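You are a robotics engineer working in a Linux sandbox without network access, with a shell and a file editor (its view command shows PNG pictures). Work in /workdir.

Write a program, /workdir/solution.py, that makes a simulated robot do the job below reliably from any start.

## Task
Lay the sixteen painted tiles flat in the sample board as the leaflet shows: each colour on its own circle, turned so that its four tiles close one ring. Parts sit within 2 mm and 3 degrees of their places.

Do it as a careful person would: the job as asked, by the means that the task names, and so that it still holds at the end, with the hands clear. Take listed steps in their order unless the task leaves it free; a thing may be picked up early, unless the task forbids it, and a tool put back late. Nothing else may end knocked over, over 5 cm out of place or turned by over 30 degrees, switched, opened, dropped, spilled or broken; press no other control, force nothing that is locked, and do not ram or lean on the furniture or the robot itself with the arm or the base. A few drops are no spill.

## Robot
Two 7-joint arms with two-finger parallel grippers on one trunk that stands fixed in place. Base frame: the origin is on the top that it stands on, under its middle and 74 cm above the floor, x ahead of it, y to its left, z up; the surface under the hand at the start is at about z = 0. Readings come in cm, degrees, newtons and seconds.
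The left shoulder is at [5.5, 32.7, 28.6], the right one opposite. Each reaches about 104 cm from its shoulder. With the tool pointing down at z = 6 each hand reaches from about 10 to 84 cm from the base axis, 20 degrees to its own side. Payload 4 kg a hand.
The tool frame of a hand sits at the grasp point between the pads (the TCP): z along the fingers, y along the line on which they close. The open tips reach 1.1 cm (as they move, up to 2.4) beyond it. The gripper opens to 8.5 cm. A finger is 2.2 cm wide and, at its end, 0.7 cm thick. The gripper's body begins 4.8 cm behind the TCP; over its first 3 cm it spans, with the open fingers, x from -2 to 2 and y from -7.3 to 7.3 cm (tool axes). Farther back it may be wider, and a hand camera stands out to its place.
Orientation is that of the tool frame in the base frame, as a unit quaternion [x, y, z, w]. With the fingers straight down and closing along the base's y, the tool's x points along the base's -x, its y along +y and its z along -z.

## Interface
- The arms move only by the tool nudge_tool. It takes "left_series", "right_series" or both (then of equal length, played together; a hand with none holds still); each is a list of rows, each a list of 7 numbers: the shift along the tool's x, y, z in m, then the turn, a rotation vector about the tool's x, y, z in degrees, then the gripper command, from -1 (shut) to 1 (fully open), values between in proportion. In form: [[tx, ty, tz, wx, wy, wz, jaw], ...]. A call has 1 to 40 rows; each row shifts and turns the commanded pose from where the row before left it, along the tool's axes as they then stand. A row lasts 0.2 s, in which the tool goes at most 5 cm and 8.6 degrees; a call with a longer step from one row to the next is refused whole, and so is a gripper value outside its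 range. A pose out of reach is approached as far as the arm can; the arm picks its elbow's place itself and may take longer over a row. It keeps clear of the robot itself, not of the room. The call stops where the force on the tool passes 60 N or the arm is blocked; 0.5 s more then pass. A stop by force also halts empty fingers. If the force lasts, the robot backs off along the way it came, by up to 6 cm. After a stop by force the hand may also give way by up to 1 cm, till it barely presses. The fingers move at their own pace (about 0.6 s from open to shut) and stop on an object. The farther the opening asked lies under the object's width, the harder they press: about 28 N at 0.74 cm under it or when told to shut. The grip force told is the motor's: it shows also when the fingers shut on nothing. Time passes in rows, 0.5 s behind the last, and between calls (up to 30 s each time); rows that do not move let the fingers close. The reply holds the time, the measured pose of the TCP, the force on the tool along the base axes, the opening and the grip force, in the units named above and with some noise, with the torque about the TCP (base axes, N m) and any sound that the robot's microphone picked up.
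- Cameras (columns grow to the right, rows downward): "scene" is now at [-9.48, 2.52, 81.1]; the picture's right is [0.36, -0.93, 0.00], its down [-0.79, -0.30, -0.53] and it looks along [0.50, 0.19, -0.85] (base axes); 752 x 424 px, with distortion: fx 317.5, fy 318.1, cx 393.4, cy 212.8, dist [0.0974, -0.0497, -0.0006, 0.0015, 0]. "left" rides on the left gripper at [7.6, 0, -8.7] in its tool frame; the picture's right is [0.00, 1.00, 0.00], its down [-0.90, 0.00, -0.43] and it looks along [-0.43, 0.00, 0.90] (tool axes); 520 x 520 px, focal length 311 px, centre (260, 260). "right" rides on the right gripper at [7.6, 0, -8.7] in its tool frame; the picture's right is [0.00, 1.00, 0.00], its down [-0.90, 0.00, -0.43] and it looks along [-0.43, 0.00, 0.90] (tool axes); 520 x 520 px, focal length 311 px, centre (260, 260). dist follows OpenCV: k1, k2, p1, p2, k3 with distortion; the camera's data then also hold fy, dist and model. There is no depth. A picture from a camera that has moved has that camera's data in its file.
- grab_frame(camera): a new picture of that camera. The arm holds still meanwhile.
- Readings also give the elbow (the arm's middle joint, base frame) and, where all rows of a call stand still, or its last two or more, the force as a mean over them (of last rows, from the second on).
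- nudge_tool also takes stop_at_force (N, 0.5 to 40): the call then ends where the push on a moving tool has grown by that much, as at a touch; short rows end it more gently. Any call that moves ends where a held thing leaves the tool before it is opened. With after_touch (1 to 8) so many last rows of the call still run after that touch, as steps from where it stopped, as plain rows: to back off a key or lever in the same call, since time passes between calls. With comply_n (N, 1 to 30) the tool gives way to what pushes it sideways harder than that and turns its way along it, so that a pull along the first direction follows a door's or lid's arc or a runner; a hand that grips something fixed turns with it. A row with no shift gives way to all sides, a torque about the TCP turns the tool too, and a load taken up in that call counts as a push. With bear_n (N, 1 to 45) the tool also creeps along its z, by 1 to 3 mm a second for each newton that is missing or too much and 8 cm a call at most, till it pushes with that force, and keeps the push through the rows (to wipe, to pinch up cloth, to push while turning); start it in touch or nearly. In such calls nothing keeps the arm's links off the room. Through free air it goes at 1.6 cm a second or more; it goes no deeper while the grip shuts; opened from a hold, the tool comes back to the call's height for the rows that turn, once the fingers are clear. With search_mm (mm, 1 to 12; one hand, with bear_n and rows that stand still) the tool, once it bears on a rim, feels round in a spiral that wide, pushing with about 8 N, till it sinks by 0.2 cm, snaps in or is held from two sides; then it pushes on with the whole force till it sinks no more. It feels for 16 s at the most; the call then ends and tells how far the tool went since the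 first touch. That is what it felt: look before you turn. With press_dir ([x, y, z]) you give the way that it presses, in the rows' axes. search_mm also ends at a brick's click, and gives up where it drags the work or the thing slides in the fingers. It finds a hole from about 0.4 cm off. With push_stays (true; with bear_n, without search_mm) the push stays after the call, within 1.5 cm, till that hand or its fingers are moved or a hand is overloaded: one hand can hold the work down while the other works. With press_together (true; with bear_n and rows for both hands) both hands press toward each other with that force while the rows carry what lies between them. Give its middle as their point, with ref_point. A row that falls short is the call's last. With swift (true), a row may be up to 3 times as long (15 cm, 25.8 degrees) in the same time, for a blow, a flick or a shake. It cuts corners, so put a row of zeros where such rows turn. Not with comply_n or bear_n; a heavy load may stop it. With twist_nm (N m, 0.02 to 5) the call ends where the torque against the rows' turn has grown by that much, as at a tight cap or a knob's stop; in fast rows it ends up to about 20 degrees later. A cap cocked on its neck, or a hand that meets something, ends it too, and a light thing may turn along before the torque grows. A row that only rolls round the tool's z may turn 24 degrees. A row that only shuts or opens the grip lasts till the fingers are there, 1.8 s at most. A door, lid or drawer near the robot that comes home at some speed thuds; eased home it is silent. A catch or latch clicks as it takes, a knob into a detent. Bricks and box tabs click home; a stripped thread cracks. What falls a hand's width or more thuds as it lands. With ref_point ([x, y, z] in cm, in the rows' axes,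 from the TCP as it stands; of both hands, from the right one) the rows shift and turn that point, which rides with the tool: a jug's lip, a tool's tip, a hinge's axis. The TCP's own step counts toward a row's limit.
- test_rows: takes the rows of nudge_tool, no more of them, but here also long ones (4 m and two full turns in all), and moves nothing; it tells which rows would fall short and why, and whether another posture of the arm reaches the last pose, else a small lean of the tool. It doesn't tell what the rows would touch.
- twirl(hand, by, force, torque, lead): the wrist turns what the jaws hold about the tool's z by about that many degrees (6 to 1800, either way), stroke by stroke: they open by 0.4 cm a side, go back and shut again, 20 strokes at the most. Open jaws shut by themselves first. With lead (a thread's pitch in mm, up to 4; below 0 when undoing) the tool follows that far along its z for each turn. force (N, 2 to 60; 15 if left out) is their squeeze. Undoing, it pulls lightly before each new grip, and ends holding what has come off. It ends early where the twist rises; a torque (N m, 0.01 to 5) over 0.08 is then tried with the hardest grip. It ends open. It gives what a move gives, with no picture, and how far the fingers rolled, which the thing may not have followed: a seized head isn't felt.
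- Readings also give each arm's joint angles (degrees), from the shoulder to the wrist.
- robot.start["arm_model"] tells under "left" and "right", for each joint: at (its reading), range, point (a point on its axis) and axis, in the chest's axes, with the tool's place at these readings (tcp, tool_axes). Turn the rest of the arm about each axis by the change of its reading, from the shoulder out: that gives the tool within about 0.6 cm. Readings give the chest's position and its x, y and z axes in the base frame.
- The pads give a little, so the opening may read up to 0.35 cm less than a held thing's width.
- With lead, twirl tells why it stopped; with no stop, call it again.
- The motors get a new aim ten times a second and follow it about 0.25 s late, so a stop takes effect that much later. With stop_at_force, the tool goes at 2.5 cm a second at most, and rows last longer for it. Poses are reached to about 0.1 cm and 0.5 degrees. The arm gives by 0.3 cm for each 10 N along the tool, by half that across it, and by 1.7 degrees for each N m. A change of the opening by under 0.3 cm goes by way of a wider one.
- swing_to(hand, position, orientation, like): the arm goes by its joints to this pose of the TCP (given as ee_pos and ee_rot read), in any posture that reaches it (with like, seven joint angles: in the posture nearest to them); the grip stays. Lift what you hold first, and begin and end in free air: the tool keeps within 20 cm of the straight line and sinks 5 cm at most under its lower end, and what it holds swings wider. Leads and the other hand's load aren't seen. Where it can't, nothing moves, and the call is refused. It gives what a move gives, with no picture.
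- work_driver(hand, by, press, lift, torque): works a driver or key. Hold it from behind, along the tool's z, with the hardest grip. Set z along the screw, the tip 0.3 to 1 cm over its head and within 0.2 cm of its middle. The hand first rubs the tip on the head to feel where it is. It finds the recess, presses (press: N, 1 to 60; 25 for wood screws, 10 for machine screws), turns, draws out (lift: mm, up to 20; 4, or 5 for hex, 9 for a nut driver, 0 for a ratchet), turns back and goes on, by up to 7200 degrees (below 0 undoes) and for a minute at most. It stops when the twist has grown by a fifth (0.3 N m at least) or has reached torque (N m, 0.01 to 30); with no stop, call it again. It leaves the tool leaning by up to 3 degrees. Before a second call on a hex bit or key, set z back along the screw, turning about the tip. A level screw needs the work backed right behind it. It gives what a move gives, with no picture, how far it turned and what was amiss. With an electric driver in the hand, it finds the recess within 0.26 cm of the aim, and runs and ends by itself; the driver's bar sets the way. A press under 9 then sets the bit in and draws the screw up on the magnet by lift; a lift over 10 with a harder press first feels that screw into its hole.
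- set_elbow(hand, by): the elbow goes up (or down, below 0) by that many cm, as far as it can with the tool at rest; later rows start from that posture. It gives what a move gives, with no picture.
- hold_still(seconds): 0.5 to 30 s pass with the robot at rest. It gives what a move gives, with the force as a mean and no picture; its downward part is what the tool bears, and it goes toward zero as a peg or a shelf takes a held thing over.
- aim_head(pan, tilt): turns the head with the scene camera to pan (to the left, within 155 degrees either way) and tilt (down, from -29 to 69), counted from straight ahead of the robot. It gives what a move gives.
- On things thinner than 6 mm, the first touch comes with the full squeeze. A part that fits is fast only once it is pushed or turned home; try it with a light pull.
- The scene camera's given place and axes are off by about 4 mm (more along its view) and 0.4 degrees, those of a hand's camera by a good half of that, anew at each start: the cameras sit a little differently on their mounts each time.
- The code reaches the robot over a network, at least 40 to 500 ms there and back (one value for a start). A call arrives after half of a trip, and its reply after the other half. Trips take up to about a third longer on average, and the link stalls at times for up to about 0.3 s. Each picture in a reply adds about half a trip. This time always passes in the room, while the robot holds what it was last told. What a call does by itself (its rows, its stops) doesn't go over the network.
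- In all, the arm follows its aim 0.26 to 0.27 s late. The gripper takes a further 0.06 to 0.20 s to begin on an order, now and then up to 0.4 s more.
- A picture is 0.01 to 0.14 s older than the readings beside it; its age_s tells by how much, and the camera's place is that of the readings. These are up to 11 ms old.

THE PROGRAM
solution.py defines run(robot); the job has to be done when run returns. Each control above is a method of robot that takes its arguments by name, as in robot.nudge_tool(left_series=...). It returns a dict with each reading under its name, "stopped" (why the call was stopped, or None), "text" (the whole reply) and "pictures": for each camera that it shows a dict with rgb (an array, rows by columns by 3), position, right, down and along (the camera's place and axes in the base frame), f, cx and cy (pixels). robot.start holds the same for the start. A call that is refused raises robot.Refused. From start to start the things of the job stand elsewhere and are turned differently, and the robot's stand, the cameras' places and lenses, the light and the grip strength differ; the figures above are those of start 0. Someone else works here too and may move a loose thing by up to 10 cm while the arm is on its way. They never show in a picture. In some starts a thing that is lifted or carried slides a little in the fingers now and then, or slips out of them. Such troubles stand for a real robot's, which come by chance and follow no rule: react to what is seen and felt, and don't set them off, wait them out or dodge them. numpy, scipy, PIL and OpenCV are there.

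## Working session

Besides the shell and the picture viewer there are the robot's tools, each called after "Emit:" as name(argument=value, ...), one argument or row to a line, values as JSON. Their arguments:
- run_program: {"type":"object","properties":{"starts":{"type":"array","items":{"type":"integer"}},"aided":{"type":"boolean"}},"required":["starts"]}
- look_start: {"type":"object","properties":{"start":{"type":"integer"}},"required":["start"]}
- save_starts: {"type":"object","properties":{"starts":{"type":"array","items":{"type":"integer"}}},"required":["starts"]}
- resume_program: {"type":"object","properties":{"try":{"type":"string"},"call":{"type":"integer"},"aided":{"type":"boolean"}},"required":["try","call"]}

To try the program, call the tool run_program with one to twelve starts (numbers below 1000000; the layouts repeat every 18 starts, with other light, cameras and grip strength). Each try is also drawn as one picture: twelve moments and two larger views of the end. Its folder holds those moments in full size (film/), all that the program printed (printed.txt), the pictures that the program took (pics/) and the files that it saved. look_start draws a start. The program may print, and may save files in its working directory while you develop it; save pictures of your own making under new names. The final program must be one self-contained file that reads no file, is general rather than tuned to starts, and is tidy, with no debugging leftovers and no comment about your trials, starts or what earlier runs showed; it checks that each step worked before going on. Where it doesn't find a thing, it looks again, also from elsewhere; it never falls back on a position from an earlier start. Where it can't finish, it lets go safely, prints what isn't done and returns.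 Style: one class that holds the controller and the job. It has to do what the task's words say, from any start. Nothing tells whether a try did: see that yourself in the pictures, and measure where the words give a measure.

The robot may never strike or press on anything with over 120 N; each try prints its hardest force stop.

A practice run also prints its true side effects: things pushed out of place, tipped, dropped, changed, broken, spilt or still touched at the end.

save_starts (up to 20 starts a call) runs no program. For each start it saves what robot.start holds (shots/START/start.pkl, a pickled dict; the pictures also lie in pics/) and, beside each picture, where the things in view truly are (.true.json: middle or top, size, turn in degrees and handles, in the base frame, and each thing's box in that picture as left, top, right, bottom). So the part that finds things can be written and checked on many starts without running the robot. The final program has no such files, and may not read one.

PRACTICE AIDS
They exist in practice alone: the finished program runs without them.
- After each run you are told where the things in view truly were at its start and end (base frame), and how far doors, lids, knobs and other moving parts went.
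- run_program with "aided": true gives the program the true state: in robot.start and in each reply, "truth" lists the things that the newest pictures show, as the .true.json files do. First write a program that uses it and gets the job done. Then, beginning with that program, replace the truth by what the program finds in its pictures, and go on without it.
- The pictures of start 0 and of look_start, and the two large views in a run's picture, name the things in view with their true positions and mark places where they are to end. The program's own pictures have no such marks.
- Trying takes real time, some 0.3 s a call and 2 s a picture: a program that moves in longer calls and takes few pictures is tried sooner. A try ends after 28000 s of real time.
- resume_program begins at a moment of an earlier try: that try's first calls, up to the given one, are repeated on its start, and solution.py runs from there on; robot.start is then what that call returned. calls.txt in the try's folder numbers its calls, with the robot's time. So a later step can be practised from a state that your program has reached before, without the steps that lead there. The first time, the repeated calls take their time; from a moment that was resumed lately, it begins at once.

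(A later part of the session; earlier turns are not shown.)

Emit:
run_program(
  starts=[0,12,14,16,17,20,33,28],
)

```text
start 0: the program ran to its end; ended at 693 s after 296 calls; force stops 0; side effects: none; picture: runs/019_start0/film.png
truly, at the start (base frame, cm): sample board middle [46.0, 1.7, 1.1], turned 0.0 degrees; orange tile middle [76.1, -9.0, 0.5], turned 9.0 degrees; orange tile middle [27.2, -3.3, 0.5], turned 52.0 degrees; orange tile middle [15.7, 21.3, 0.5], turned -149.0 degrees; orange tile middle [77.8, 16.7, 0.5], turned -78.0 degrees; blue tile middle [10.5, 9.8, 0.5], turned -58.0 degrees; blue tile middle [36.9, -20.6, 0.5], turned 115.0 degrees; blue tile middle [7.1, -24.2, 0.5], turned 177.0 degrees; blue tile middle [47.9, -21.9, 0.5], turned -89.0 degrees; green tile middle [72.5, 4.1, 0.5], turned 98.0 degrees; green tile middle [21.2, 11.8, 0.5], turned -12.0 degrees; green tile middle [13.8, -2.0, 0.5], turned -71.0 degrees; green tile middle [76.2, -21.4, 0.5], turned 135.0 degrees; grey tile middle [59.8, -25.1, 0.5], turned -6.0 degrees; grey tile middle [86.2, 3.0, 0.5], turned -29.0 degrees; grey tile middle [66.9, 12.6, 0.5], turned -59.0 degrees
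truly, at the end (base frame, cm): sample board middle [46.0, 1.7, 1.1], turned 0.0 degrees; orange tile middle [42.6, 11.1, 2.3], turned 0.0 degrees; orange tile middle [37.4, 11.1, 2.3], turned 90.0 degrees; orange tile middle [37.4, 5.9, 2.3], turned -180.0 degrees; orange tile middle [42.6, 5.8, 2.3], turned -90.0 degrees; blue tile middle [54.7, 11.1, 2.3], turned 0.0 degrees; blue tile middle [49.4, 11.1, 2.3], turned 91.0 degrees; blue tile middle [49.4, 5.9, 2.3], turned -180.0 degrees; blue tile middle [54.6, 5.9, 2.3], turned -90.0 degrees; green tile middle [42.6, -6.2, 2.3], turned -90.0 degrees; green tile middle [42.7, -0.8, 2.3], turned 0.0 degrees; green tile middle [37.4, -6.1, 2.3], turned 180.0 degrees; green tile middle [37.3, -0.8, 2.3], turned 90.0 degrees; grey tile middle [54.6, -0.9, 2.3], turned 0.0 degrees; grey tile middle [54.7, -6.2, 2.3], turned -90.0 degrees; grey tile middle [49.4, -6.1, 2.3], turned -180.0 degrees
All sixteen tiles are laid.
16 laid 1020 s real 121 s cpu

start 12: the program ran to its end; ended at 668 s after 317 calls; force stops 0; side effects: none; picture: runs/019_start12/film.png
truly, at the start (base frame, cm): sample board middle [47.9, 5.1, 1.1], turned 1.0 degrees; orange tile middle [72.7, 7.3, 0.5], turned -164.0 degrees; orange tile middle [15.0, -7.9, 0.5], turned -171.0 degrees; orange tile middle [9.9, -0.2, 0.5], turned -180.0 degrees; orange tile middle [54.8, -15.0, 0.5], turned 161.0 degrees; blue tile middle [25.0, 11.4, 0.5], turned -12.0 degrees; blue tile middle [20.4, -21.8, 0.5], turned 83.0 degrees; blue tile middle [24.8, 2.8, 0.5], turned -112.0 degrees; blue tile middle [81.3, 23.5, 0.5], turned 91.0 degrees; green tile middle [74.0, -22.8, 0.5], turned -84.0 degrees; green tile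 middle [11.6, 22.0, 0.5], turned -115.0 degrees; green tile middle [12.2, 6.8, 0.5], turned 90.0 degrees; green tile middle [77.3, -14.3, 0.5], turned 75.0 degrees; grey tile middle [61.0, -22.7, 0.5], turned 8.0 degrees; grey tile middle [67.7, -7.4, 0.5], turned -34.0 degrees; grey tile middle [86.9, 0.2, 0.5], turned 18.0 degrees
truly, at the end (base frame, cm): sample board middle [47.9, 5.1, 1.1], turned 1.0 degrees; orange tile middle [44.5, 14.5, 2.3], turned 1.0 degrees; orange tile middle [39.2, 9.2, 2.3], turned -179.0 degrees; orange tile middle [44.6, 9.2, 2.3], turned -89.0 degrees; orange tile middle [39.2, 14.5, 2.3], turned 91.0 degrees; blue tile middle [56.5, 14.6, 2.3], turned 1.0 degrees; blue tile middle [51.3, 9.3, 2.3], turned -180.0 degrees; blue tile middle [56.5, 9.4, 2.3], turned -89.0 degrees; blue tile middle [51.1, 14.6, 2.3], turned 91.0 degrees; green tile middle [44.6, 2.5, 2.3], turned 1.0 degrees; green tile middle [44.7, -2.8, 2.3], turned -90.0 degrees; green tile middle [39.3, 2.5, 2.3], turned 91.0 degrees; green tile middle [39.4, -2.8, 2.3], turned -179.0 degrees; grey tile middle [56.6, 2.7, 2.3], turned 1.0 degrees; grey tile middle [56.7, -2.7, 2.3], turned -89.0 degrees; grey tile middle [51.3, 2.6, 2.3], turned 91.0 degrees
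The orange tile is not in the fingers; looking for it.
All sixteen tiles are laid.
16 laid 1035 s real 124 s cpu

start 14: the program ran to its end; ended at 522 s after 279 calls; force stops 0; side effects: none; picture: runs/019_start14/film.png
truly, at the start (base frame, cm): sample board middle [46.2, 3.0, 1.1], turned -3.0 degrees; orange tile middle [80.1, -20.2, 0.5], turned 19.0 degrees; orange tile middle [14.4, 13.5, 0.5], turned -123.0 degrees; orange tile middle [12.2, 5.2, 0.5], turned 20.0 degrees; orange tile middle [50.7, -20.4, 0.5], turned 19.0 degrees; blue tile middle [22.6, -22.1, 0.5], turned 164.0 degrees; blue tile middle [24.5, -6.3, 0.5], turned 83.0 degrees; blue tile middle [39.5, -17.0, 0.5], turned 157.0 degrees; blue tile middle [83.2, -3.8, 0.5], turned -176.0 degrees; green tile middle [67.0, 5.4, 0.5], turned 19.0 degrees; green tile middle [23.2, 15.5, 0.5], turned -157.0 degrees; green tile middle [27.5, 2.8, 0.5], turned -85.0 degrees; green tile middle [75.3, 8.8, 0.5], turned 50.0 degrees; grey tile middle [66.4, 12.8, 0.5], turned -85.0 degrees; grey tile middle [93.2, -14.5, 0.5], turned 159.0 degrees; grey tile middle [60.8, -17.0, 0.5], turned 141.0 degrees
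truly, at the end (base frame, cm): sample board middle [46.2, 3.0, 1.1], turned -3.0 degrees; orange tile middle [37.9, 12.9, 2.3], turned 88.0 degrees; orange tile middle [43.0, 7.3, 2.3], turned -92.0 degrees; orange tile middle [37.7, 7.5, 2.3], turned 177.0 degrees; orange tile middle [43.3, 12.6, 2.3], turned -3.0 degrees; blue tile middle [55.0, 6.8, 2.3], turned -93.0 degrees; blue tile middle [50.0, 12.3, 2.3], turned 87.0 degrees; blue tile middle [49.7, 7.0, 2.3], turned 177.0 degrees; blue tile middle [55.2, 12.1, 2.3], turned -2.0 degrees; green tile middle [37.4, 0.9, 2.3], turned 87.0 degrees; green tile middle [37.2, -4.5, 2.3], turned 177.0 degrees; green tile middle [42.5, -4.7, 2.3], turned -93.0 degrees; green tile middle [42.7, 0.6, 2.3], turned -2.0 degrees; grey tile middle [54.5, -5.3, 2.3], turned -93.0 degrees; grey tile middle [49.4, 0.3, 2.3], turned 87.0 degrees; grey tile middle [49.2, -5.0, 2.3], turned 177.0 degrees
All sixteen tiles are laid.
16 laid 871 s real 113 s cpu

start 16: the program ran to its end; ended at 594 s after 311 calls; force stops 0; side effects: none; picture: runs/019_start16/film.png
truly, at the start (base frame, cm): sample board middle [46.0, 1.7, 1.1], turned 0.0 degrees; orange tile middle [88.0, 2.2, 0.5], turned 70.0 degrees; orange tile middle [22.8, 1.9, 0.5], turned 102.0 degrees; orange tile middle [26.3, -6.5, 0.5], turned 105.0 degrees; orange tile middle [82.3, -15.7, 0.5], turned 155.0 degrees; blue tile middle [22.0, 22.1, 0.5], turned 95.0 degrees; blue tile middle [15.0, -6.2, 0.5], turned -116.0 degrees; blue tile middle [42.1, -19.8, 0.5], turned 100.0 degrees; blue tile middle [68.8, 13.0, 0.5], turned 50.0 degrees; green tile middle [76.1, 23.0, 0.5], turned -173.0 degrees; green tile middle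 [9.5, 5.1, 0.5], turned 142.0 degrees; green tile middle [25.4, 11.5, 0.5], turned 56.0 degrees; green tile middle [68.7, 0.5, 0.5], turned 92.0 degrees; grey tile middle [93.5, -5.8, 0.5], turned 101.0 degrees; grey tile middle [69.3, -10.1, 0.5], turned -122.0 degrees; grey tile middle [50.9, -22.5, 0.5], turned 0.0 degrees
truly, at the end (base frame, cm): sample board middle [46.0, 1.7, 1.1], turned 0.0 degrees; orange tile middle [42.6, 5.8, 2.3], turned -90.0 degrees; orange tile middle [37.3, 11.2, 2.3], turned 90.0 degrees; orange tile middle [37.4, 5.8, 2.3], turned -180.0 degrees; orange tile middle [42.7, 11.2, 2.3], turned 0.0 degrees; blue tile middle [54.6, 5.8, 2.3], turned -90.0 degrees; blue tile middle [49.4, 5.9, 2.3], turned 180.0 degrees; blue tile middle [49.4, 11.1, 2.3], turned 90.0 degrees; blue tile middle [54.7, 11.2, 2.3], turned 0.0 degrees; green tile middle [42.7, -6.2, 2.3], turned -90.0 degrees; green tile middle [37.3, -6.1, 2.3], turned 180.0 degrees; green tile middle [37.3, -0.9, 2.3], turned 90.0 degrees; green tile middle [42.7, -0.8, 2.3], turned 0.0 degrees; grey tile middle [49.4, -6.1, 2.3], turned -180.0 degrees; grey tile middle [54.6, -6.1, 2.3], turned -90.0 degrees; grey tile middle [54.7, -0.9, 2.3], turned 0.0 degrees
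All sixteen tiles are laid.
16 laid 957 s real 125 s cpu

start 17: the program ran to its end; ended at 617 s after 320 calls; force stops 0; side effects: none; picture: runs/019_start17/film.png
truly, at the start (base frame, cm): sample board middle [43.4, 3.0, 1.1], turned 3.0 degrees; orange tile middle [67.0, -17.3, 0.5], turned -174.0 degrees; orange tile middle [8.6, 8.5, 0.5], turned 60.0 degrees; orange tile middle [11.1, -1.9, 0.5], turned -136.0 degrees; orange tile middle [74.1, -6.8, 0.5], turned -160.0 degrees; blue tile middle [1.0, -18.3, 0.5], turned -178.0 degrees; blue tile middle [31.4, -23.3, 0.5], turned -84.0 degrees; blue tile middle [21.4, -7.6, 0.5], turned 65.0 degrees; blue tile middle [94.0, 6.0, 0.5], turned -128.0 degrees; green tile middle [62.4, 12.7, 0.5], turned 23.0 degrees; green tile middle [23.0, 9.9, 0.5], turned 19.0 degrees; green tile middle [15.6, 21.3, 0.5], turned 119.0 degrees; green tile middle [76.3, 14.5, 0.5], turned 34.0 degrees; grey tile middle [82.1, -17.6, 0.5], turned -161.0 degrees; grey tile middle [60.0, -15.3, 0.5], turned 91.0 degrees; grey tile middle [63.8, -3.1, 0.5], turned 32.0 degrees
truly, at the end (base frame, cm): sample board middle [43.4, 3.0, 1.1], turned 3.0 degrees; orange tile middle [34.5, 6.8, 2.3], turned -178.0 degrees; orange tile middle [34.3, 12.1, 2.3], turned 93.0 degrees; orange tile middle [39.8, 7.1, 2.3], turned -87.0 degrees; orange tile middle [39.6, 12.4, 2.3], turned 3.0 degrees; blue tile middle [46.5, 7.4, 2.3], turned -177.0 degrees; blue tile middle [51.7, 7.6, 2.3], turned -87.0 degrees; blue tile middle [51.6, 13.0, 2.3], turned 3.0 degrees; blue tile middle [46.3, 12.6, 2.3], turned 93.0 degrees; green tile middle [40.4, -4.9, 2.3], turned -87.0 degrees; green tile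 middle [40.1, 0.3, 2.3], turned 3.0 degrees; green tile middle [34.8, 0.1, 2.3], turned 93.0 degrees; green tile middle [35.1, -5.2, 2.3], turned -177.0 degrees; grey tile middle [52.4, -4.3, 2.3], turned -87.0 degrees; grey tile middle [46.9, 0.7, 2.3], turned 92.0 degrees; grey tile middle [52.1, 0.9, 2.3], turned 3.0 degrees
All sixteen tiles are laid.
16 laid 1004 s real 137 s cpu

start 20: the program ran to its end; ended at 823 s after 374 calls; force stops 0; side effects: none; picture: runs/019_start20/film.png
truly, at the start (base frame, cm): sample board middle [28.6, 15.4, 1.1], turned -87.0 degrees; orange tile middle [21.1, -5.3, 0.5], turned 24.0 degrees; orange tile middle [27.0, 33.4, 0.5], turned -173.0 degrees; orange tile middle [33.5, 50.2, 0.5], turned 130.0 degrees; orange tile middle [29.9, -5.1, 0.5], turned -52.0 degrees; blue tile middle [43.7, 49.5, 0.5], turned 54.0 degrees; blue tile middle [51.8, -20.3, 0.5], turned 123.0 degrees; green tile middle [39.2, -17.3, 0.5], turned 21.0 degrees; green tile middle [43.7, 33.7, 0.5], turned 68.0 degrees; green tile middle [23.5, 43.9, 0.5], turned 153.0 degrees; green tile middle [3.3, -14.9, 0.5], turned 41.0 degrees; grey tile middle [39.7, -6.7, 0.5], turned -66.0 degrees; grey tile middle [19.6, -33.1, 0.5], turned 30.0 degrees; grey tile middle [22.0, -15.1, 0.5], turned -83.0 degrees; grey tile middle [15.6, 37.7, 0.5], turned 90.0 degrees; leaflet middle [60.7, 11.3, 13.3], turned -91.0 degrees
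truly, at the end (base frame, cm): sample board middle [28.6, 15.4, 1.1], turned -87.0 degrees; orange tile middle [37.6, 24.5, 2.3], turned 3.0 degrees; orange tile middle [32.5, 19.0, 2.3], turned -178.0 degrees; orange tile middle [32.3, 24.3, 2.3], turned 92.0 degrees; orange tile middle [37.9, 19.2, 2.3], turned -87.0 degrees; blue tile middle [38.2, 12.5, 2.3], turned 3.0 degrees; blue tile middle [38.4, 7.2, 2.3], turned -88.0 degrees; blue tile middle [33.1, 7.0, 2.3], turned -178.0 degrees; blue tile middle [32.9, 12.3, 2.3], turned 93.0 degrees; green tile middle [25.7, 23.9, 2.3], turned 3.0 degrees; green tile middle [25.9, 18.7, 2.3], turned -87.0 degrees; green tile middle [20.6, 18.4, 2.3], turned -177.0 degrees; green tile middle [20.4, 23.7, 2.3], turned 93.0 degrees; grey tile middle [26.4, 6.7, 2.3], turned -87.0 degrees; grey tile middle [21.1, 6.4, 2.3], turned -177.0 degrees; grey tile middle [26.2, 12.0, 2.3], turned 3.0 degrees
All sixteen tiles are laid.
16 laid 1256 s real 167 s cpu

start 33: the program ran to its end; ended at 1054 s after 397 calls; force stops 0; side effects: none; picture: runs/019_start33/film.png
truly, at the start (base frame, cm): sample board middle [24.1, 13.2, 1.1], turned -96.0 degrees; orange tile middle [44.8, -20.2, 0.5], turned 94.0 degrees; orange tile middle [30.8, 33.1, 0.5], turned 18.0 degrees; orange tile middle [35.8, 45.7, 0.5], turned 90.0 degrees; orange tile middle [42.8, 8.2, 0.5], turned -89.0 degrees; blue tile middle [40.5, 34.6, 0.5], turned 51.0 degrees; blue tile middle [27.1, 44.8, 0.5], turned 103.0 degrees; blue tile middle [10.2, 50.6, 0.5], turned 89.0 degrees; blue tile middle [28.3, -34.1, 0.5], turned -31.0 degrees; green tile middle [2.2, -22.3, 0.5], turned -162.0 degrees; green tile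 middle [35.8, 52.9, 0.5], turned -74.0 degrees; green tile middle [11.1, 58.1, 0.5], turned 62.0 degrees; green tile middle [29.1, -19.0, 0.5], turned 18.0 degrees; grey tile middle [13.9, -7.3, 0.5], turned 51.0 degrees; grey tile middle [31.2, -5.7, 0.5], turned -108.0 degrees; grey tile middle [45.9, -9.4, 0.5], turned -4.0 degrees
truly, at the end (base frame, cm): sample board middle [24.1, 13.2, 1.1], turned -96.0 degrees; orange tile middle [29.1, 21.4, 2.3], turned 84.0 degrees; orange tile middle [34.3, 20.8, 2.3], turned -6.0 degrees; orange tile middle [28.5, 16.1, 2.3], turned 174.0 degrees; orange tile middle [33.8, 15.6, 2.3], turned -96.0 degrees; blue tile middle [27.8, 9.5, 2.3], turned 84.0 degrees; blue tile middle [33.1, 8.9, 2.3], turned -7.0 degrees; blue tile middle [32.5, 3.6, 2.3], turned -96.0 degrees; blue tile middle [27.3, 4.2, 2.3], turned 174.0 degrees; green tile middle [16.6, 17.4, 2.3], turned 174.0 degrees; green tile middle [21.9, 16.9, 2.3], turned -96.0 degrees; green tile middle [17.1, 22.7, 2.3], turned 84.0 degrees; green tile middle [22.4, 22.1, 2.3], turned -6.0 degrees; grey tile middle [15.9, 10.8, 2.3], turned 84.0 degrees; grey tile middle [20.6, 4.9, 2.3], turned -96.0 degrees; grey tile middle [21.2, 10.2, 2.3], turned -7.0 degrees
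The green tile is not in the fingers; looking for it.
All sixteen tiles are laid.
16 laid 1777 s real 468 s cpu

start 28: the program ran to its end; ended at 716 s after 305 calls; force stops 1, the hardest at 64 N; side effects: none; picture: runs/019_start28/film.png
truly, at the start (base frame, cm): sample board middle [46.9, 1.0, 1.1], turned 0.0 degrees; orange tile middle [93.8, 0.7, 0.5], turned 133.0 degrees; orange tile middle [28.0, -2.3, 0.5], turned -65.0 degrees; orange tile middle [16.7, 23.3, 0.5], turned 85.0 degrees; orange tile middle [67.9, -6.8, 0.5], turned -52.0 degrees; blue tile middle [25.1, 13.8, 0.5], turned -86.0 degrees; blue tile middle [30.3, -19.2, 0.5], turned -52.0 degrees; blue tile middle [19.6, -17.1, 0.5], turned 78.0 degrees; blue tile middle [54.2, -22.5, 0.5], turned -123.0 degrees; green tile middle [71.9, -23.2, 0.5], turned -165.0 degrees; green tile middle [11.4, -6.1, 0.5], turned 174.0 degrees; green tile middle [16.8, 9.0, 0.5], turned 173.0 degrees; green tile middle [66.2, 12.3, 0.5], turned 2.0 degrees; grey tile middle [80.5, 17.2, 0.5], turned 55.0 degrees; grey tile middle [69.2, 3.9, 0.5], turned 15.0 degrees; grey tile middle [80.1, -16.4, 0.5], turned 161.0 degrees
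truly, at the end (base frame, cm): sample board middle [46.9, 1.0, 1.1], turned 0.0 degrees; orange tile middle [38.2, 10.4, 2.3], turned 91.0 degrees; orange tile middle [43.5, 5.2, 2.3], turned -90.0 degrees; orange tile middle [38.2, 5.1, 2.3], turned -180.0 degrees; orange tile middle [43.5, 10.5, 2.3], turned 0.0 degrees; blue tile middle [55.5, 5.2, 2.3], turned -90.0 degrees; blue tile middle [55.5, 10.5, 2.3], turned 1.0 degrees; blue tile middle [50.2, 10.5, 2.3], turned 90.0 degrees; blue tile middle [50.2, 5.2, 2.3], turned -180.0 degrees; green tile middle [38.2, -1.6, 2.3], turned 90.0 degrees; green tile middle [43.6, -6.8, 2.3], turned -91.0 degrees; green tile middle [38.2, -6.9, 2.3], turned -180.0 degrees; green tile middle [43.5, -1.6, 2.3], turned 0.0 degrees; grey tile middle [50.2, -6.8, 2.3], turned -179.0 degrees; grey tile middle [50.2, -1.6, 2.3], turned 90.0 degrees; grey tile middle [55.5, -6.8, 2.3], turned -90.0 degrees
Trouble: the right arm was stopped: stopped (right hand): the force on the tool passed its limit at 64 N (the readings are from after the stop); the commanded pose is now the measured one.
All sixteen tiles are laid.
16 laid 1107 s real 139 s cpu
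```

```bash
cd /workdir/runs; for s in 0 12 14 16 17 20 33 28; do echo == $s $(grep -c pressed 019_start$s/log.txt); grep -E "REFUSED|NOGLIDE|LEANT|fell short|not in the|pressed|passed its|blocked" 019_start$s/log.txt | cut -c1-220; done; grep -B8 -A6 "passed its" 019_start28/log.txt | cut -c1-480
```

```text
== 0 0
== 12 0
146s/251r/34c #51    nudge_tool right [ 54.7  -14.94   2.42] err [ 0.28 -0.04 -0.87  0.04  0.23 -0.09] dq 0 dt 2.000 the tile is not in the fingers None 0.010 [ 20.  47.  -0.  90.   0.  42. -39.] room 3.247
150s/256r/34c #52    nudge_tool right [ 54.98 -14.99   4.79] err [-0.38 -0.02  0.96 -0.04 -0.23 -0.  ] dq 0 dt 1.500 the tile is not in the fingers stopped in row 2 (right hand): the held thing left the tool; the command
== 14 0
== 16 0
== 17 0
== 20 0
320s/524r/76c #138 REFUSED left [38. 11. 33. 42.  2. 85. -0.] [  5.   4. -19.  68. -38.   8. -12.] [62.37  5.59 86.22] [8.28 6.32 4.39 3.23 2.7  2.66 2.95 3.43 4.  ]
== 33 0
450s/725r/120c #209    nudge_tool left [23.5  -9.52  6.83] err [-10.51 -22.29   5.55  -0.23  -0.22  -0.28] dq 0 dt 1.100 the tile is not in the fingers stopped in row 3 (left hand): the held thing left the tool; the comm
453s/728r/120c #210    nudge_tool left [  2.1  -22.67   5.69] err [ 0.15 -0.09  0.1   0.09  0.09  0.07] dq 0 dt 1.000 the tile is not in the fingers None 0.000 [ 60.  62. -65.  98.  79.  58. 112.] room 1.443
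== 28 0
217s/357r/43c #83    swing_to right [69.61 -7.2  -4.3 ] err [  3.7    2.21  -4.7  -10.53   6.17  11.61] dq 16.579 dt 6.800 stopped (right hand): the force on the tool passed its limit at 64 N (the readings are from after
202s/339r/40c #76    nudge_tool right [ 69.69 -12.26   6.62] err [ 0.04 -0.1  -0.02  0.01 -0.18 -0.08] dq 0 dt 4.400 None None 5.020 [-34.  83. -72. 104. -44. -27. 120.] room -22.912
203s/341r/40c #77    nudge_tool right [ 69.69 -12.26   3.32] err [-0.03  0.04 -0.03  0.01 -0.18 -0.08] dq 0 dt 1.700 None None 5.020 [-34.  88. -71. 103. -39. -27. 119.] room -23.032
206s/344r/40c #78    nudge_tool right [ 69.69 -12.26   2.12] err [ 0.09  0.12 -0.15  0.01 -0.18 -0.08] dq 0 dt 3.100 None None 5.020 [-34.  89. -70. 102. -37. -27. 119.] room -23.043
208s/345r/40c #79    nudge_tool right [ 69.69 -12.26   2.12] err [ 0.01  0.07 -0.13  0.01 -0.18 -0.08] dq 0 dt 1.800 None None 6.250 [-34.  89. -70. 102. -37. -27. 119.] room -23.042
210s/347r/40c #80    nudge_tool right [ 67.3  -14.5    7.91] err [-0.02 -0.02 -0.1   0.01 -0.18 -0.08] dq 0 dt 2.100 None None 6.250 [-39.  82. -73. 109. -44. -28. 120.] room -25.394
210s/349r/41c #81 tiles 13 laid 3 [[orange [ 70.51 -11.6    0.9 ] 133.237 0.968] [grey [80.34 17.29  0.9 ] 55.137 0.957] [grey [69.11  3.88  0.9 ] 15.682 0.967] [grey [ 80.07 -16.33   0.9 ] 161.584 0.970]]
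210s/352r/43c #82 leaflet score 0.961 1.111 [50.5 19.5  0. ] 0.000
210s/353r/43c #82 move right orange [ 70.51 -11.6    0.9 ] 133.237 to [38.1  10.48  2.7 ] lean 0.000 skew 0.000 113.465 [ 23.23  62.66  16.6   40.91 -15.04  77.86 121.04]
217s/357r/43c #83    swing_to right [69.61 -7.2  -4.3 ] err [  3.7    2.21  -4.7  -10.53   6.17  11.61] dq 16.579 dt 6.800 stopped (right hand): the force on the tool passed its limit at 64 N (the readings are from after the stop); the commanded pose is now the measured one stopped (right hand): the force on the tool passed its limit at 64 N (the readings are from after the stop); the commanded pose is now the measured one 8.360 [-19.  72. -44.  87. -32.   8. 119.] room -12.8
219s/358r/43c #84    nudge_tool right [70.34 -7.28  9.04] err [-0.18 -0.01  0.06  0.6   0.09  0.28] dq 0 dt 2.000 None None 6.180 [-18.  62. -41.  87. -33.  15. 112.] room -11.257
226s/362r/43c #85    swing_to right [ 58.61 -24.1   67.33] err [ 0.04 -0.01 -0.01 -0.08 -0.15  0.  ] dq 4.800 dt 6.800 None None 6.180 [37. 11. 31. 41.  2. 86. -1.] room 2.248
227s/365r/43c #86 board score 1.196
227s/368r/44c #86 leaflet score 0.958 1.108 [51.  19.5  0. ] 0.000
233s/371r/45c #87    swing_to right [44.55  2.05 18.86] err [-0.06  0.06  0.01  0.13  0.03 -0.1 ] dq 1.235 dt 5.900 None None 6.180 [ 88.  35.  50. 100.  -8.  42. -51.] room 5.643
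236s/375r/45c #89    swing_to right [48.    0.69  9.33] err [-0.01  0.04 -0.    0.2  -0.11  0.1 ] dq 1.979 dt 3.100 None None 6.180 [ 62.  48.  43.  86. -36.  60. -71.] room 6.309
```

```bash
cd /workdir/runs; grep -E " move " 019_start33/log.txt | cut -c1-170; for s in 0 12 14 16 17; do cp 019_start$s/survey.pkl ../lay/$s.pkl; done
```

```text
71s/126r/24c #21 move right orange [42.8  8.2  0.9] -88.834 to [33.77 15.56  2.7 ] lean 0.000 skew 0.000 7.772 [ 27.65  50.91 -39.33  79.32  33.95  61.76 108.53]
90s/168r/30c #35 move right orange [30.74 33.1   0.9 ] 17.818 to [34.36 20.84  2.7 ] lean 0.000 skew 0.000 9.289 [ 72.53  68.9   15.82  26.65 -14.78  85.36  42.33]
110s/207r/35c #48 move right orange [ 44.74 -20.26   0.9 ] 94.450 to [29.02 21.41  2.7 ] lean 0.000 skew 0.000 8.517 [ 37.89  31.33  28.   111.72 -21.38  42.04   7.19]
131s/247r/39c #61 move right orange [35.8  45.76  0.9 ] 89.735 to [28.45 16.13  2.7 ] lean 30.000 skew 0.000 142.751 [ 54.54  68.5  -32.43  42.3   21.93  46.11  17.92]
158s/297r/47c #78 move right blue [40.51 34.54  0.9 ] 51.215 to [27.79  9.5   2.7 ] lean 15.000 skew 0.000 23.596 [ 50.57  68.42 -48.84  44.02  53.54  68.07 146.37]
178s/331r/51c #91 move right blue [ 28.18 -34.06   0.9 ] -30.517 to [27.22  4.28  2.7 ] lean 15.000 skew 0.000 48.475 [ 13.85  19.47   0.08 134.97  17.68  37.49  30.52]
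204s/378r/55c #104 move right blue [27.07 44.86  0.9 ] 102.701 to [33.07  8.97  2.7 ] lean 30.000 skew 0.000 48.115 [ 51.55  69.13 -49.02  51.31  37.5   46.28  18.33]
230s/429r/63c #118 move left blue [10.08 50.72  0.9 ] 88.858 to [41.5 -1.5  0.9] lean 30.000 skew 0.000 128.810 [ -74.67   38.61  -52.07  133.92 -133.61  -63.65  -14.44]
258s/455r/69c #126 move left blue [10.37 50.21  0.52] 88.920 to [41.5 -1.5  0.9] lean 30.000 skew 0.000 116.305 [ -74.27   38.05  -52.82  134.88 -133.68  -62.67  -16.  ]
286s/496r/77c #140 move right blue [41.47 -1.94  0.9 ] 122.160 to [32.45  3.71  2.7 ] lean 0.000 skew 0.000 133.457 [41.04 35.62 -0.   98.33  0.   46.04 -8.88]
323s/536r/82c #157 move right green [ 29.06 -18.98   0.9 ] 18.253 to [22.44 22.13  2.7 ] lean 0.000 skew 0.000 20.036 [ -0.39  22.47 -39.55 134.26  28.09  31.13  46.73]
343s/579r/94c #170 move left green [35.84 52.96  0.9 ] -73.632 to [41.5 -1.5  0.9] lean 0.000 skew 0.000 64.067 [-33.99  25.33   0.   119.96  -0.    34.71 -72.37]
382s/626r/97c #185 move right green [41.28 -1.6   0.9 ] -73.432 to [21.8  16.84  2.7 ] lean 0.000 skew 0.000 31.151 [ 26.12  38.51 -23.93  97.55  19.82  48.17  47.79]
409s/691r/120c #199 move left green [  2.08 -22.34   0.9 ] -161.897 to [23.5 -9.5  0.9] lean 15.000 skew -14.000 131.803 [ 56.97  61.9  -74.16  98.56  77.59  65.43 113.4 
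456s/740r/126c #214 move left green [  2.41 -22.84   0.9 ] -166.996 to [23.5 -9.5  0.9] lean 15.000 skew 0.000 28.524 [ 62.79  53.34 -60.04  97.02  68.08  56.03 108.81]
478s/776r/128c #226 move right green [23.17 -9.64  0.9 ] -167.349 to [16.55 17.42  2.7 ] lean 0.000 skew 0.000 36.520 [  9.47  33.06 -60.26 130.53  45.77  41.39  89.84]
509s/865r/158c #242 move left green [11.36 57.62  0.9 ] 62.001 to [23.5 -9.5  0.9] lean 45.000 skew 0.000 141.196 [ -39.97   41.11  -23.22  131.52 -127.35  -62.76   -2.2 
557s/933r/175c #250 move left green [11.11 57.7   0.52] 61.918 to [23.5 -9.5  0.9] lean 45.000 skew 0.000 131.083 [ -40.12   40.63  -23.45  132.77 -126.26  -62.01   -4.  
578s/985r/201c #255 move left green [11.58 57.83  0.9 ] 62.016 to [23.5 -9.5  0.9] lean 45.000 skew 0.000 92.024 [ -53.26   47.9   -42.65  130.54 -121.99  -75.34  -11.01]
606s/1036r/225c #258 move left green [11.1  57.7   0.51] 61.900 to [41.5 -1.5  0.9] lean 30.000 skew 14.000 153.016 [ -80.08   38.69  -52.01  132.49 -123.09  -65.15   -2.
638s/1094r/252c #264 move left green [11.48 57.61  0.9 ] 62.032 to [23.5 -9.5  0.9] lean 45.000 skew 0.000 92.621 [ -53.02   47.86  -42.69  130.87 -122.15  -75.15  -11.41
672s/1152r/279c #270 move left green [11.34 57.69  0.9 ] 62.012 to [23.5 -9.5  0.9] lean 45.000 skew 0.000 93.153 [ -53.27   47.84  -42.71  131.05 -121.94  -75.11  -11.41
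699s/1192r/293c #273 move left green [11.11 57.71  0.52] 61.847 to [23.5 -9.5  0.9] lean 45.000 skew 0.000 131.034 [ -53.43   47.39  -43.08  132.37 -121.14  -74.46  -13.0
720s/1243r/320c #278 move left green [11.31 57.63  0.9 ] 62.048 to [23.5 -9.5  0.9] lean 45.000 skew 0.000 95.889 [ -40.05   41.1   -23.22  131.56 -127.31  -62.74   -2.22
753s/1293r/345c #283 move left green [11.27 57.57  0.9 ] 62.082 to [23.5 -9.5  0.9] lean 45.000 skew 0.000 93.530 [ -39.99   41.09  -23.23  131.65 -127.36  -62.7    -2.32
782s/1345r/370c #288 move left green [11.09 57.63  0.9 ] 61.934 to [23.5 -9.5  0.9] lean 45.000 skew 0.000 95.362 [ -40.17   41.03  -23.25  132.01 -127.    -62.53   -2.49
812s/1403r/394c #293 move left green [11.41 57.68  0.9 ] 62.050 to [23.5 -9.5  0.9] lean 45.000 skew 0.000 94.156 [ -40.03   41.13  -23.21  131.36 -127.38  -62.85   -2.07
842s/1458r/419c #298 move left green [11.45 57.76  0.9 ] 62.060 to [23.5 -9.5  0.9] lean 45.000 skew 0.000 94.149 [ -40.14   41.16  -23.2   131.22 -127.33  -62.92   -1.92
870s/1498r/434c #301 move left green [11.12 57.69  0.5 ] 61.917 to [23.5 -9.5  0.9] lean 45.000 skew 0.000 132.545 [ -40.3    40.48  -23.52  132.84 -126.24  -61.88   -3.8
904s/1548r/439c #313 move right green [23.29 -9.73  0.5 ] 60.971 to [17.18 22.68  2.7 ] lean 0.000 skew 0.000 169.318 [  1.59  54.33 -86.28 131.68  65.04  64.68 114.32]
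945s/1602r/445c #332 move right grey [45.8  -9.35  0.9 ] -3.907 to [21.09 10.21  2.7 ] lean 0.000 skew 0.000 8.822 [ 14.63  37.67 -24.39  99.44  20.11  47.24 127.76]
965s/1637r/449c #345 move right grey [31.28 -5.63  0.9 ] -107.699 to [20.6   4.93  2.7 ] lean 0.000 skew 0.000 8.934 [ 69.53  28.35  30.53 118.31 -22.55  38.97  48.09]
984s/1669r/453c #358 move right grey [13.84 -7.23  0.9 ] 51.075 to [15.83 10.78  2.7 ] lean 0.000 skew 0.000 22.712 [  19.99   53.56  -87.51  133.89 -116.68  -64.09   -5.
1007s/1703r/456c #372 move right grey [18.02 32.33  0.9 ] 112.505 to [15.23  5.5   2.7 ] lean 15.000 skew 0.000 139.923 [  69.83   75.17  -30.76   17.08 -162.89  -98.36  
```

```bash
cd /workdir/runs; grep -E "#(6[3-9]|7[0-6]) " 019_start28/log.txt | cut -c1-260; echo; grep -E "#(24[2-9]|25[0-9]|26[0-4]|30[1-9]|31[0-9]) " 019_start33/log.txt | cut -c1-230 | grep -v leaflet; echo; grep -h -E "room -[0-9]" 01[79]_start*/log.txt | wc -l; grep -c -E "room -[0-9]" 01[2479]_start*/log.txt
```

```text
173s/296r/35c #63    nudge_tool right [39.14  5.22 12.03] err [-0.01  0.01  0.02 -0.05 -0.08 -0.05] dq 0 dt 2.200 None None 6.160 [ 14.  64. -69.  76.  44.  82. 102.] room 2.988
173s/300r/36c #64 seat [-0.01  0.   -0.06 -1.45  0.64  0.17] 0.063 0.942
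173s/300r/36c #64 tiles 12 laid 3 [[blue [24.97 13.88  0.9 ] -85.903 0.970] [orange [38.15  5.17  2.64] -179.416 0.942]]
178s/305r/37c #65    swing_to right [28.83 11.42 23.9 ] err [ 0.03 -0.05 -0.05  0.07 -0.18  0.04] dq 2.001 dt 4.800 None None 6.160 [ 13.  68. -83.  68.  24.  87.  84.] room 2.900
178s/310r/38c #66 tiles 13 laid 3 [[green [16.73  8.99  0.9 ] 173.802 0.974] [green [11.34 -6.13  0.9 ] 174.403 0.961]]
178s/314r/39c #67 leaflet score 0.453 0.750 [52.5 39.   0. ] 180.000
178s/315r/40c #67 move right orange [93.76  0.81  0.9 ] 133.152 to [ 70.5 -11.5   0.9] lean 55.000 skew 0.000 71.744 [ 16.82  72.54  15.67  47.77 -85.94  33.96  90.34]
186s/321r/40c #68    swing_to right [50.2  19.28 12.14] err [0.01 0.01 0.05 0.11 0.05 0.14] dq 0.838 dt 7.700 None None 6.160 [ 15.  69. -33.  58. -29.  61.  84.] room 2.313
188s/323r/40c #69    swing_to right [71.04 12.72  7.99] err [-0.03 -0.03  0.03  0.27  0.02  0.15] dq 1.071 dt 2.500 None None 6.160 [ 17.  69.  -7.  53. -57.  49.  85.] room 3.382
191s/325r/40c #70    swing_to right [90.56 -2.18 12.11] err [-0.01  0.06 -0.02  0.16 -0.17 -0.13] dq 1.758 dt 2.400 None None 6.160 [ 17.  69.  17.  48. -81.  36.  84.] room 3.440
192s/327r/40c #71    swing_to right [90.56 -2.18  8.11] err [ 0.05 -0.    0.04 -0.02 -0.09 -0.1 ] dq 2.443 dt 1.400 None None 6.160 [ 16.  72.  14.  47. -84.  33.  90.] room 3.362
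192s/329r/40c #72 tiles 13 laid 3 [[orange [93.74  0.76  0.9 ] 133.175 0.971]]
195s/332r/40c #74    swing_to right [92.93  0.    2.32] err [ 0.05 -0.03  0.03  0.09 -0.15 -0.02] dq 1.261 dt 3.200 None None 6.160 [ 17.  84.  16.  32. -80.  33.  80.] room 2.231
197s/334r/40c #75    nudge_tool right [92.93  0.    2.32] err [ 0.01 -0.    0.02 -0.   -0.18 -0.07] dq 0 dt 2.000 None None 5.020 [ 17.  84.  16.  32. -80.  33.  80.] room 2.194
202s/339r/40c #76    nudge_tool right [ 69.69 -12.26   6.62] err [ 0.04 -0.1  -0.02  0.01 -0.18 -0.08] dq 0 dt 4.400 None None 5.020 [-34.  83. -72. 104. -44. -27. 120.] room -22.912

509s/865r/158c #242 move left green [11.36 57.62  0.9 ] 62.001 to [23.5 -9.5  0.9] lean 45.000 skew 0.000 141.196 [ -39.97   41.11  -23.22  131.52 -127.35  -62.76   -2.2 ]
541s/891r/158c #243    swing_to right [50.54  6.48 34.36] err [-0.03  0.03 -0.02  0.2  -0.05 -0.07] dq 1.050 dt 32.100 None None 6.150 [46. 30. -6. 64. 19. 75. 33.] room 7.827
544s/895r/158c #244    swing_to right [ 58.62 -24.11  67.33] err [ 0.05  0.04  0.01  0.25 -0.01 -0.22] dq 4.600 dt 2.500 None None 6.150 [37. 11. 31. 42.  1. 85. -0.] room 6.039
547s/900r/160c #245    swing_to left [51.91 13.16 46.36] err [0.01 0.06 0.07 0.01 0.27 0.02] dq 0.620 dt 2.800 None None 6.280 [ 38.  14.  24.  64. -11.  86.  -1.] room 8.670
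550s/904r/160c #246    swing_to left [63.33 19.94 41.19] err [ 0.03 -0.02 -0.03 -0.1  -0.   -0.09] dq 3.158 dt 3.800 None None 6.280 [  1.   8.   1. 101. -51.  31.  -1.] room 3.781
554s/907r/160c #247    swing_to left [42.52 53.38 25.34] err [ 0.02 -0.06  0.03 -0.13 -0.19  0.17] dq 9.716 dt 3.600 None None 6.280 [-31.   2. -20. 138. -86. -25.  -3.] room 4.258
557s/910r/160c #248    swing_to left [15.55 55.39  8.81] err [-0.02 -0.01 -0.02  0.05 -0.17 -0.05] dq 2.118 dt 2.900 None None 6.280 [ -39.   40.  -21.  132. -128.  -62.   -1.] room 6.327
557s/912r/161c #249 tiles 5 laid 11 [[green [11.11 57.7   0.52] 61.918 0.977]]
557s/933r/175c #250 move left green [11.11 57.7   0.52] 61.918 to [23.5 -9.5  0.9] lean 45.000 skew 0.000 131.083 [ -40.12   40.63  -23.45  132.77 -126.26  -62.01   -4.  ]
574s/944r/175c #251    swing_to left [15.23 55.4   8.84] err [-0.01 -0.04  0.    0.18  0.04 -0.05] dq 1.752 dt 16.600 None None 6.280 [ -41.   41.  -25.  133. -126.  -63.   -5.] room 5.920
574s/946r/176c #252 tiles 4 laid 11 []
578s/951r/177c #253    swing_to left [15.69 56.75 16.67] err [-0.04 -0.01  0.    0.14 -0.1  -0.17] dq 3.054 dt 4.900 None None 6.280 [ -91.   20.  -39.  119. -161.  -62.    3.] room 4.689
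578s/953r/178c #254 tiles 5 laid 11 [[green [11.58 57.83  0.9 ] 62.016 0.956]]
578s/985r/201c #255 move left green [11.58 57.83  0.9 ] 62.016 to [23.5 -9.5  0.9] lean 45.000 skew 0.000 92.024 [ -53.26   47.9   -42.65  130.54 -121.99  -75.34  -11.01]
606s/1004r/201c #256    swing_to left [15.78 55.6   8.81] err [-0.05  0.02 -0.01  0.17 -0.09  0.01] dq 4.255 dt 27.400 None None 6.280 [ -51.   46.  -38.  130. -123.  -72.   -9.] room 6.437
606s/1006r/202c #257 tiles 5 laid 11 [[green [11.1  57.7   0.51] 61.900 0.976]]
606s/1036r/225c #258 move left green [11.1  57.7   0.51] 61.900 to [41.5 -1.5  0.9] lean 30.000 skew 14.000 153.016 [ -80.08   38.69  -52.01  132.49 -123.09  -65.15   -2.46]
632s/1054r/225c #259    nudge_tool left [15.78 55.6   8.81] err [-0.04  0.02 -0.01  0.14 -0.19 -0.  ] dq 0 dt 26.100 None None 8.520 [ -51.   46.  -38.  130. -123.  -72.   -9.] room 6.437
634s/1056r/225c #260    swing_to left [13.06 57.11  9.57] err [ 0.01 -0.01 -0.02 -0.1   0.22  0.03] dq 3.709 dt 1.900 None None 8.520 [ -78.   37.  -48.  132. -124.  -63.   -1.] room 5.694
634s/1058r/226c #261 tiles 4 laid 11 []
638s/1063r/227c #262    swing_to left [25.29 46.78 25.9 ] err [-0.01  0.   -0.03 -0.21  0.17  0.06] dq 3.780 dt 4.000 None None 8.520 [ -64.   28.  -60.  104. -157.  -95.   -7.] room 7.282
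638s/1066r/229c #263 tiles 5 laid 11 [[green [11.48 57.61  0.9 ] 62.032 0.960]]
638s/1094r/252c #264 move left green [11.48 57.61  0.9 ] 62.032 to [23.5 -9.5  0.9] lean 45.000 skew 0.000 92.621 [ -53.02   47.86  -42.69  130.87 -122.15  -75.15  -11.41]
870s/1498r/434c #301 move left green [11.12 57.69  0.5 ] 61.917 to [23.5 -9.5  0.9] lean 45.000 skew 0.000 132.545 [ -40.3    40.48  -23.52  132.84 -126.24  -61.88   -3.88]
886s/1513r/434c #302    swing_to left [15.23 55.4   8.85] err [ 0.04 -0.02  0.01  0.15  0.08 -0.1 ] dq 1.578 dt 16.300 None None 6.220 [ -41.   41.  -25.  133. -126.  -63.   -5.] room 5.921
886s/1515r/435c #303 tiles 5 laid 11 [[green [11.12 57.7   0.52] 61.917 0.979]]
889s/1517r/435c #305    swing_to left [12.78 56.77  2.51] err [-0.02 -0.04  0.04  0.2   0.13 -0.03] dq 1.975 dt 2.300 None None 6.220 [ -39.   52.  -16.  136. -113.  -53.  -16.] room 3.108
890s/1519r/435c #306    nudge_tool left [12.78 56.77  2.51] err [ 0.   -0.02  0.    0.1   0.16 -0.07] dq 0 dt 1.400 None None 4.990 [ -39.   52.  -16.  136. -113.  -53.  -16.] room 3.154
896s/1530r/435c #307    nudge_tool left [ 25.2  -10.4    7.18] err [-0.09  0.14  0.14 -0.12  0.02 -0.06] dq 0 dt 6.400 None None 4.990 [  38.   77.  -51.   52. -160. -101.  -48.] room 7.685
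898s/1532r/435c #308    nudge_tool left [ 25.2  -10.4    3.88] err [-0.05  0.09  0.2  -0.12  0.02 -0.06] dq 0 dt 1.400 None None 4.990 [  38.   79.  -51.   51. -158.  -99.  -46.] room 4.366
901s/1537r/435c #309    nudge_tool left [ 25.2  -10.4    2.68] err [-0.04  0.02  0.04 -0.12  0.02 -0.06] dq 0 dt 2.800 None None 4.990 [  38.   80.  -50.   51. -158.  -98.  -46.] room 3.321
902s/1539r/435c #310    nudge_tool left [ 25.2  -10.4    2.68] err [-0.06  0.01  0.05 -0.12  0.02 -0.06] dq 0 dt 1.500 None None 6.180 [  38.   80.  -50.   51. -158.  -98.  -46.] room 3.321
904s/1540r/435c #311    nudge_tool left [ 27.69 -11.74   9.  ] err [-0.1   0.03 -0.04 -0.12  0.02 -0.06] dq 0 dt 1.800 None None 6.180 [  40.   78.  -51.   41. -159. -109.  -45.] room 9.680
904s/1543r/437c #312 tiles 5 laid 11 [[green [23.29 -9.73  0.5 ] 60.971 0.984]]
904s/1548r/439c #313 move right green [23.29 -9.73  0.5 ] 60.971 to [17.18 22.68  2.7 ] lean 0.000 skew 0.000 169.318 [  1.59  54.33 -86.28 131.68  65.04  64.68 114.32]
911s/1555r/440c #314    swing_to left [36.   -5.68  7.73] err [ 0.02  0.02 -0.04  0.04 -0.07 -0.22] dq 0.294 dt 6.800 None None 6.180 [  34.   75.  -47.   44. -152. -108.  -54.] room 7.717
913s/1557r/440c #315    swing_to left [ 64.61 -12.01  47.57] err [ 0.07  0.02  0.07 -0.05  0.28  0.06] dq 0.653 dt 2.200 None None 6.180 [  32.   45.  -47.   27. -128.  -83.  -64.] room 3.108
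915s/1560r/440c #316    swing_to left [ 50.97  15.4  108.09] err [-0.01 -0.06 -0.1  -0.1   0.03  0.08] dq 4.159 dt 2.100 None None 6.180 [  31.   14.  -42.   10. -108.  -57.  -74.] room 8.699
919s/1564r/440c #317    swing_to left [ 42.16  -2.39 115.38] err [ 0.02  0.02  0.01 -0.08  0.08  0.2 ] dq 0.800 dt 4.400 None None 6.180 [ 35.  12.  -4.  26. -53.  14. -37.] room 8.504
924s/1568r/440c #318    swing_to left [58.62 24.1  67.33] err [-0.05 -0.06  0.01  0.09 -0.04 -0.01] dq 4.000 dt 4.400 None None 6.180 [38. 11. 32. 42.  2. 85. -1.] room 8.303
928s/1571r/440c #319    swing_to right [ 48.89 -13.51  21.64] err [-0.02 -0.03  0.    0.07  0.12  0.06] dq 0.468 dt 3.700 None None 6.150 [ 19.  32. -27.  87.  33.  75.  57.] room 6.518

15
012_start1/log.txt:0
012_start2/log.txt:0
012_start3/log.txt:0
012_start4/log.txt:0
014_start13/log.txt:0
014_start15/log.txt:0
014_start5/log.txt:0
014_start6/log.txt:0
017_start10/log.txt:1
017_start11/log.txt:0
017_start7/log.txt:0
017_start8/log.txt:5
017_start9/log.txt:0
019_start0/log.txt:0
019_start12/log.txt:1
019_start14/log.txt:0
019_start16/log.txt:0
019_start17/log.txt:0
019_start20/log.txt:0
019_start28/log.txt:7
019_start33/log.txt:1
```

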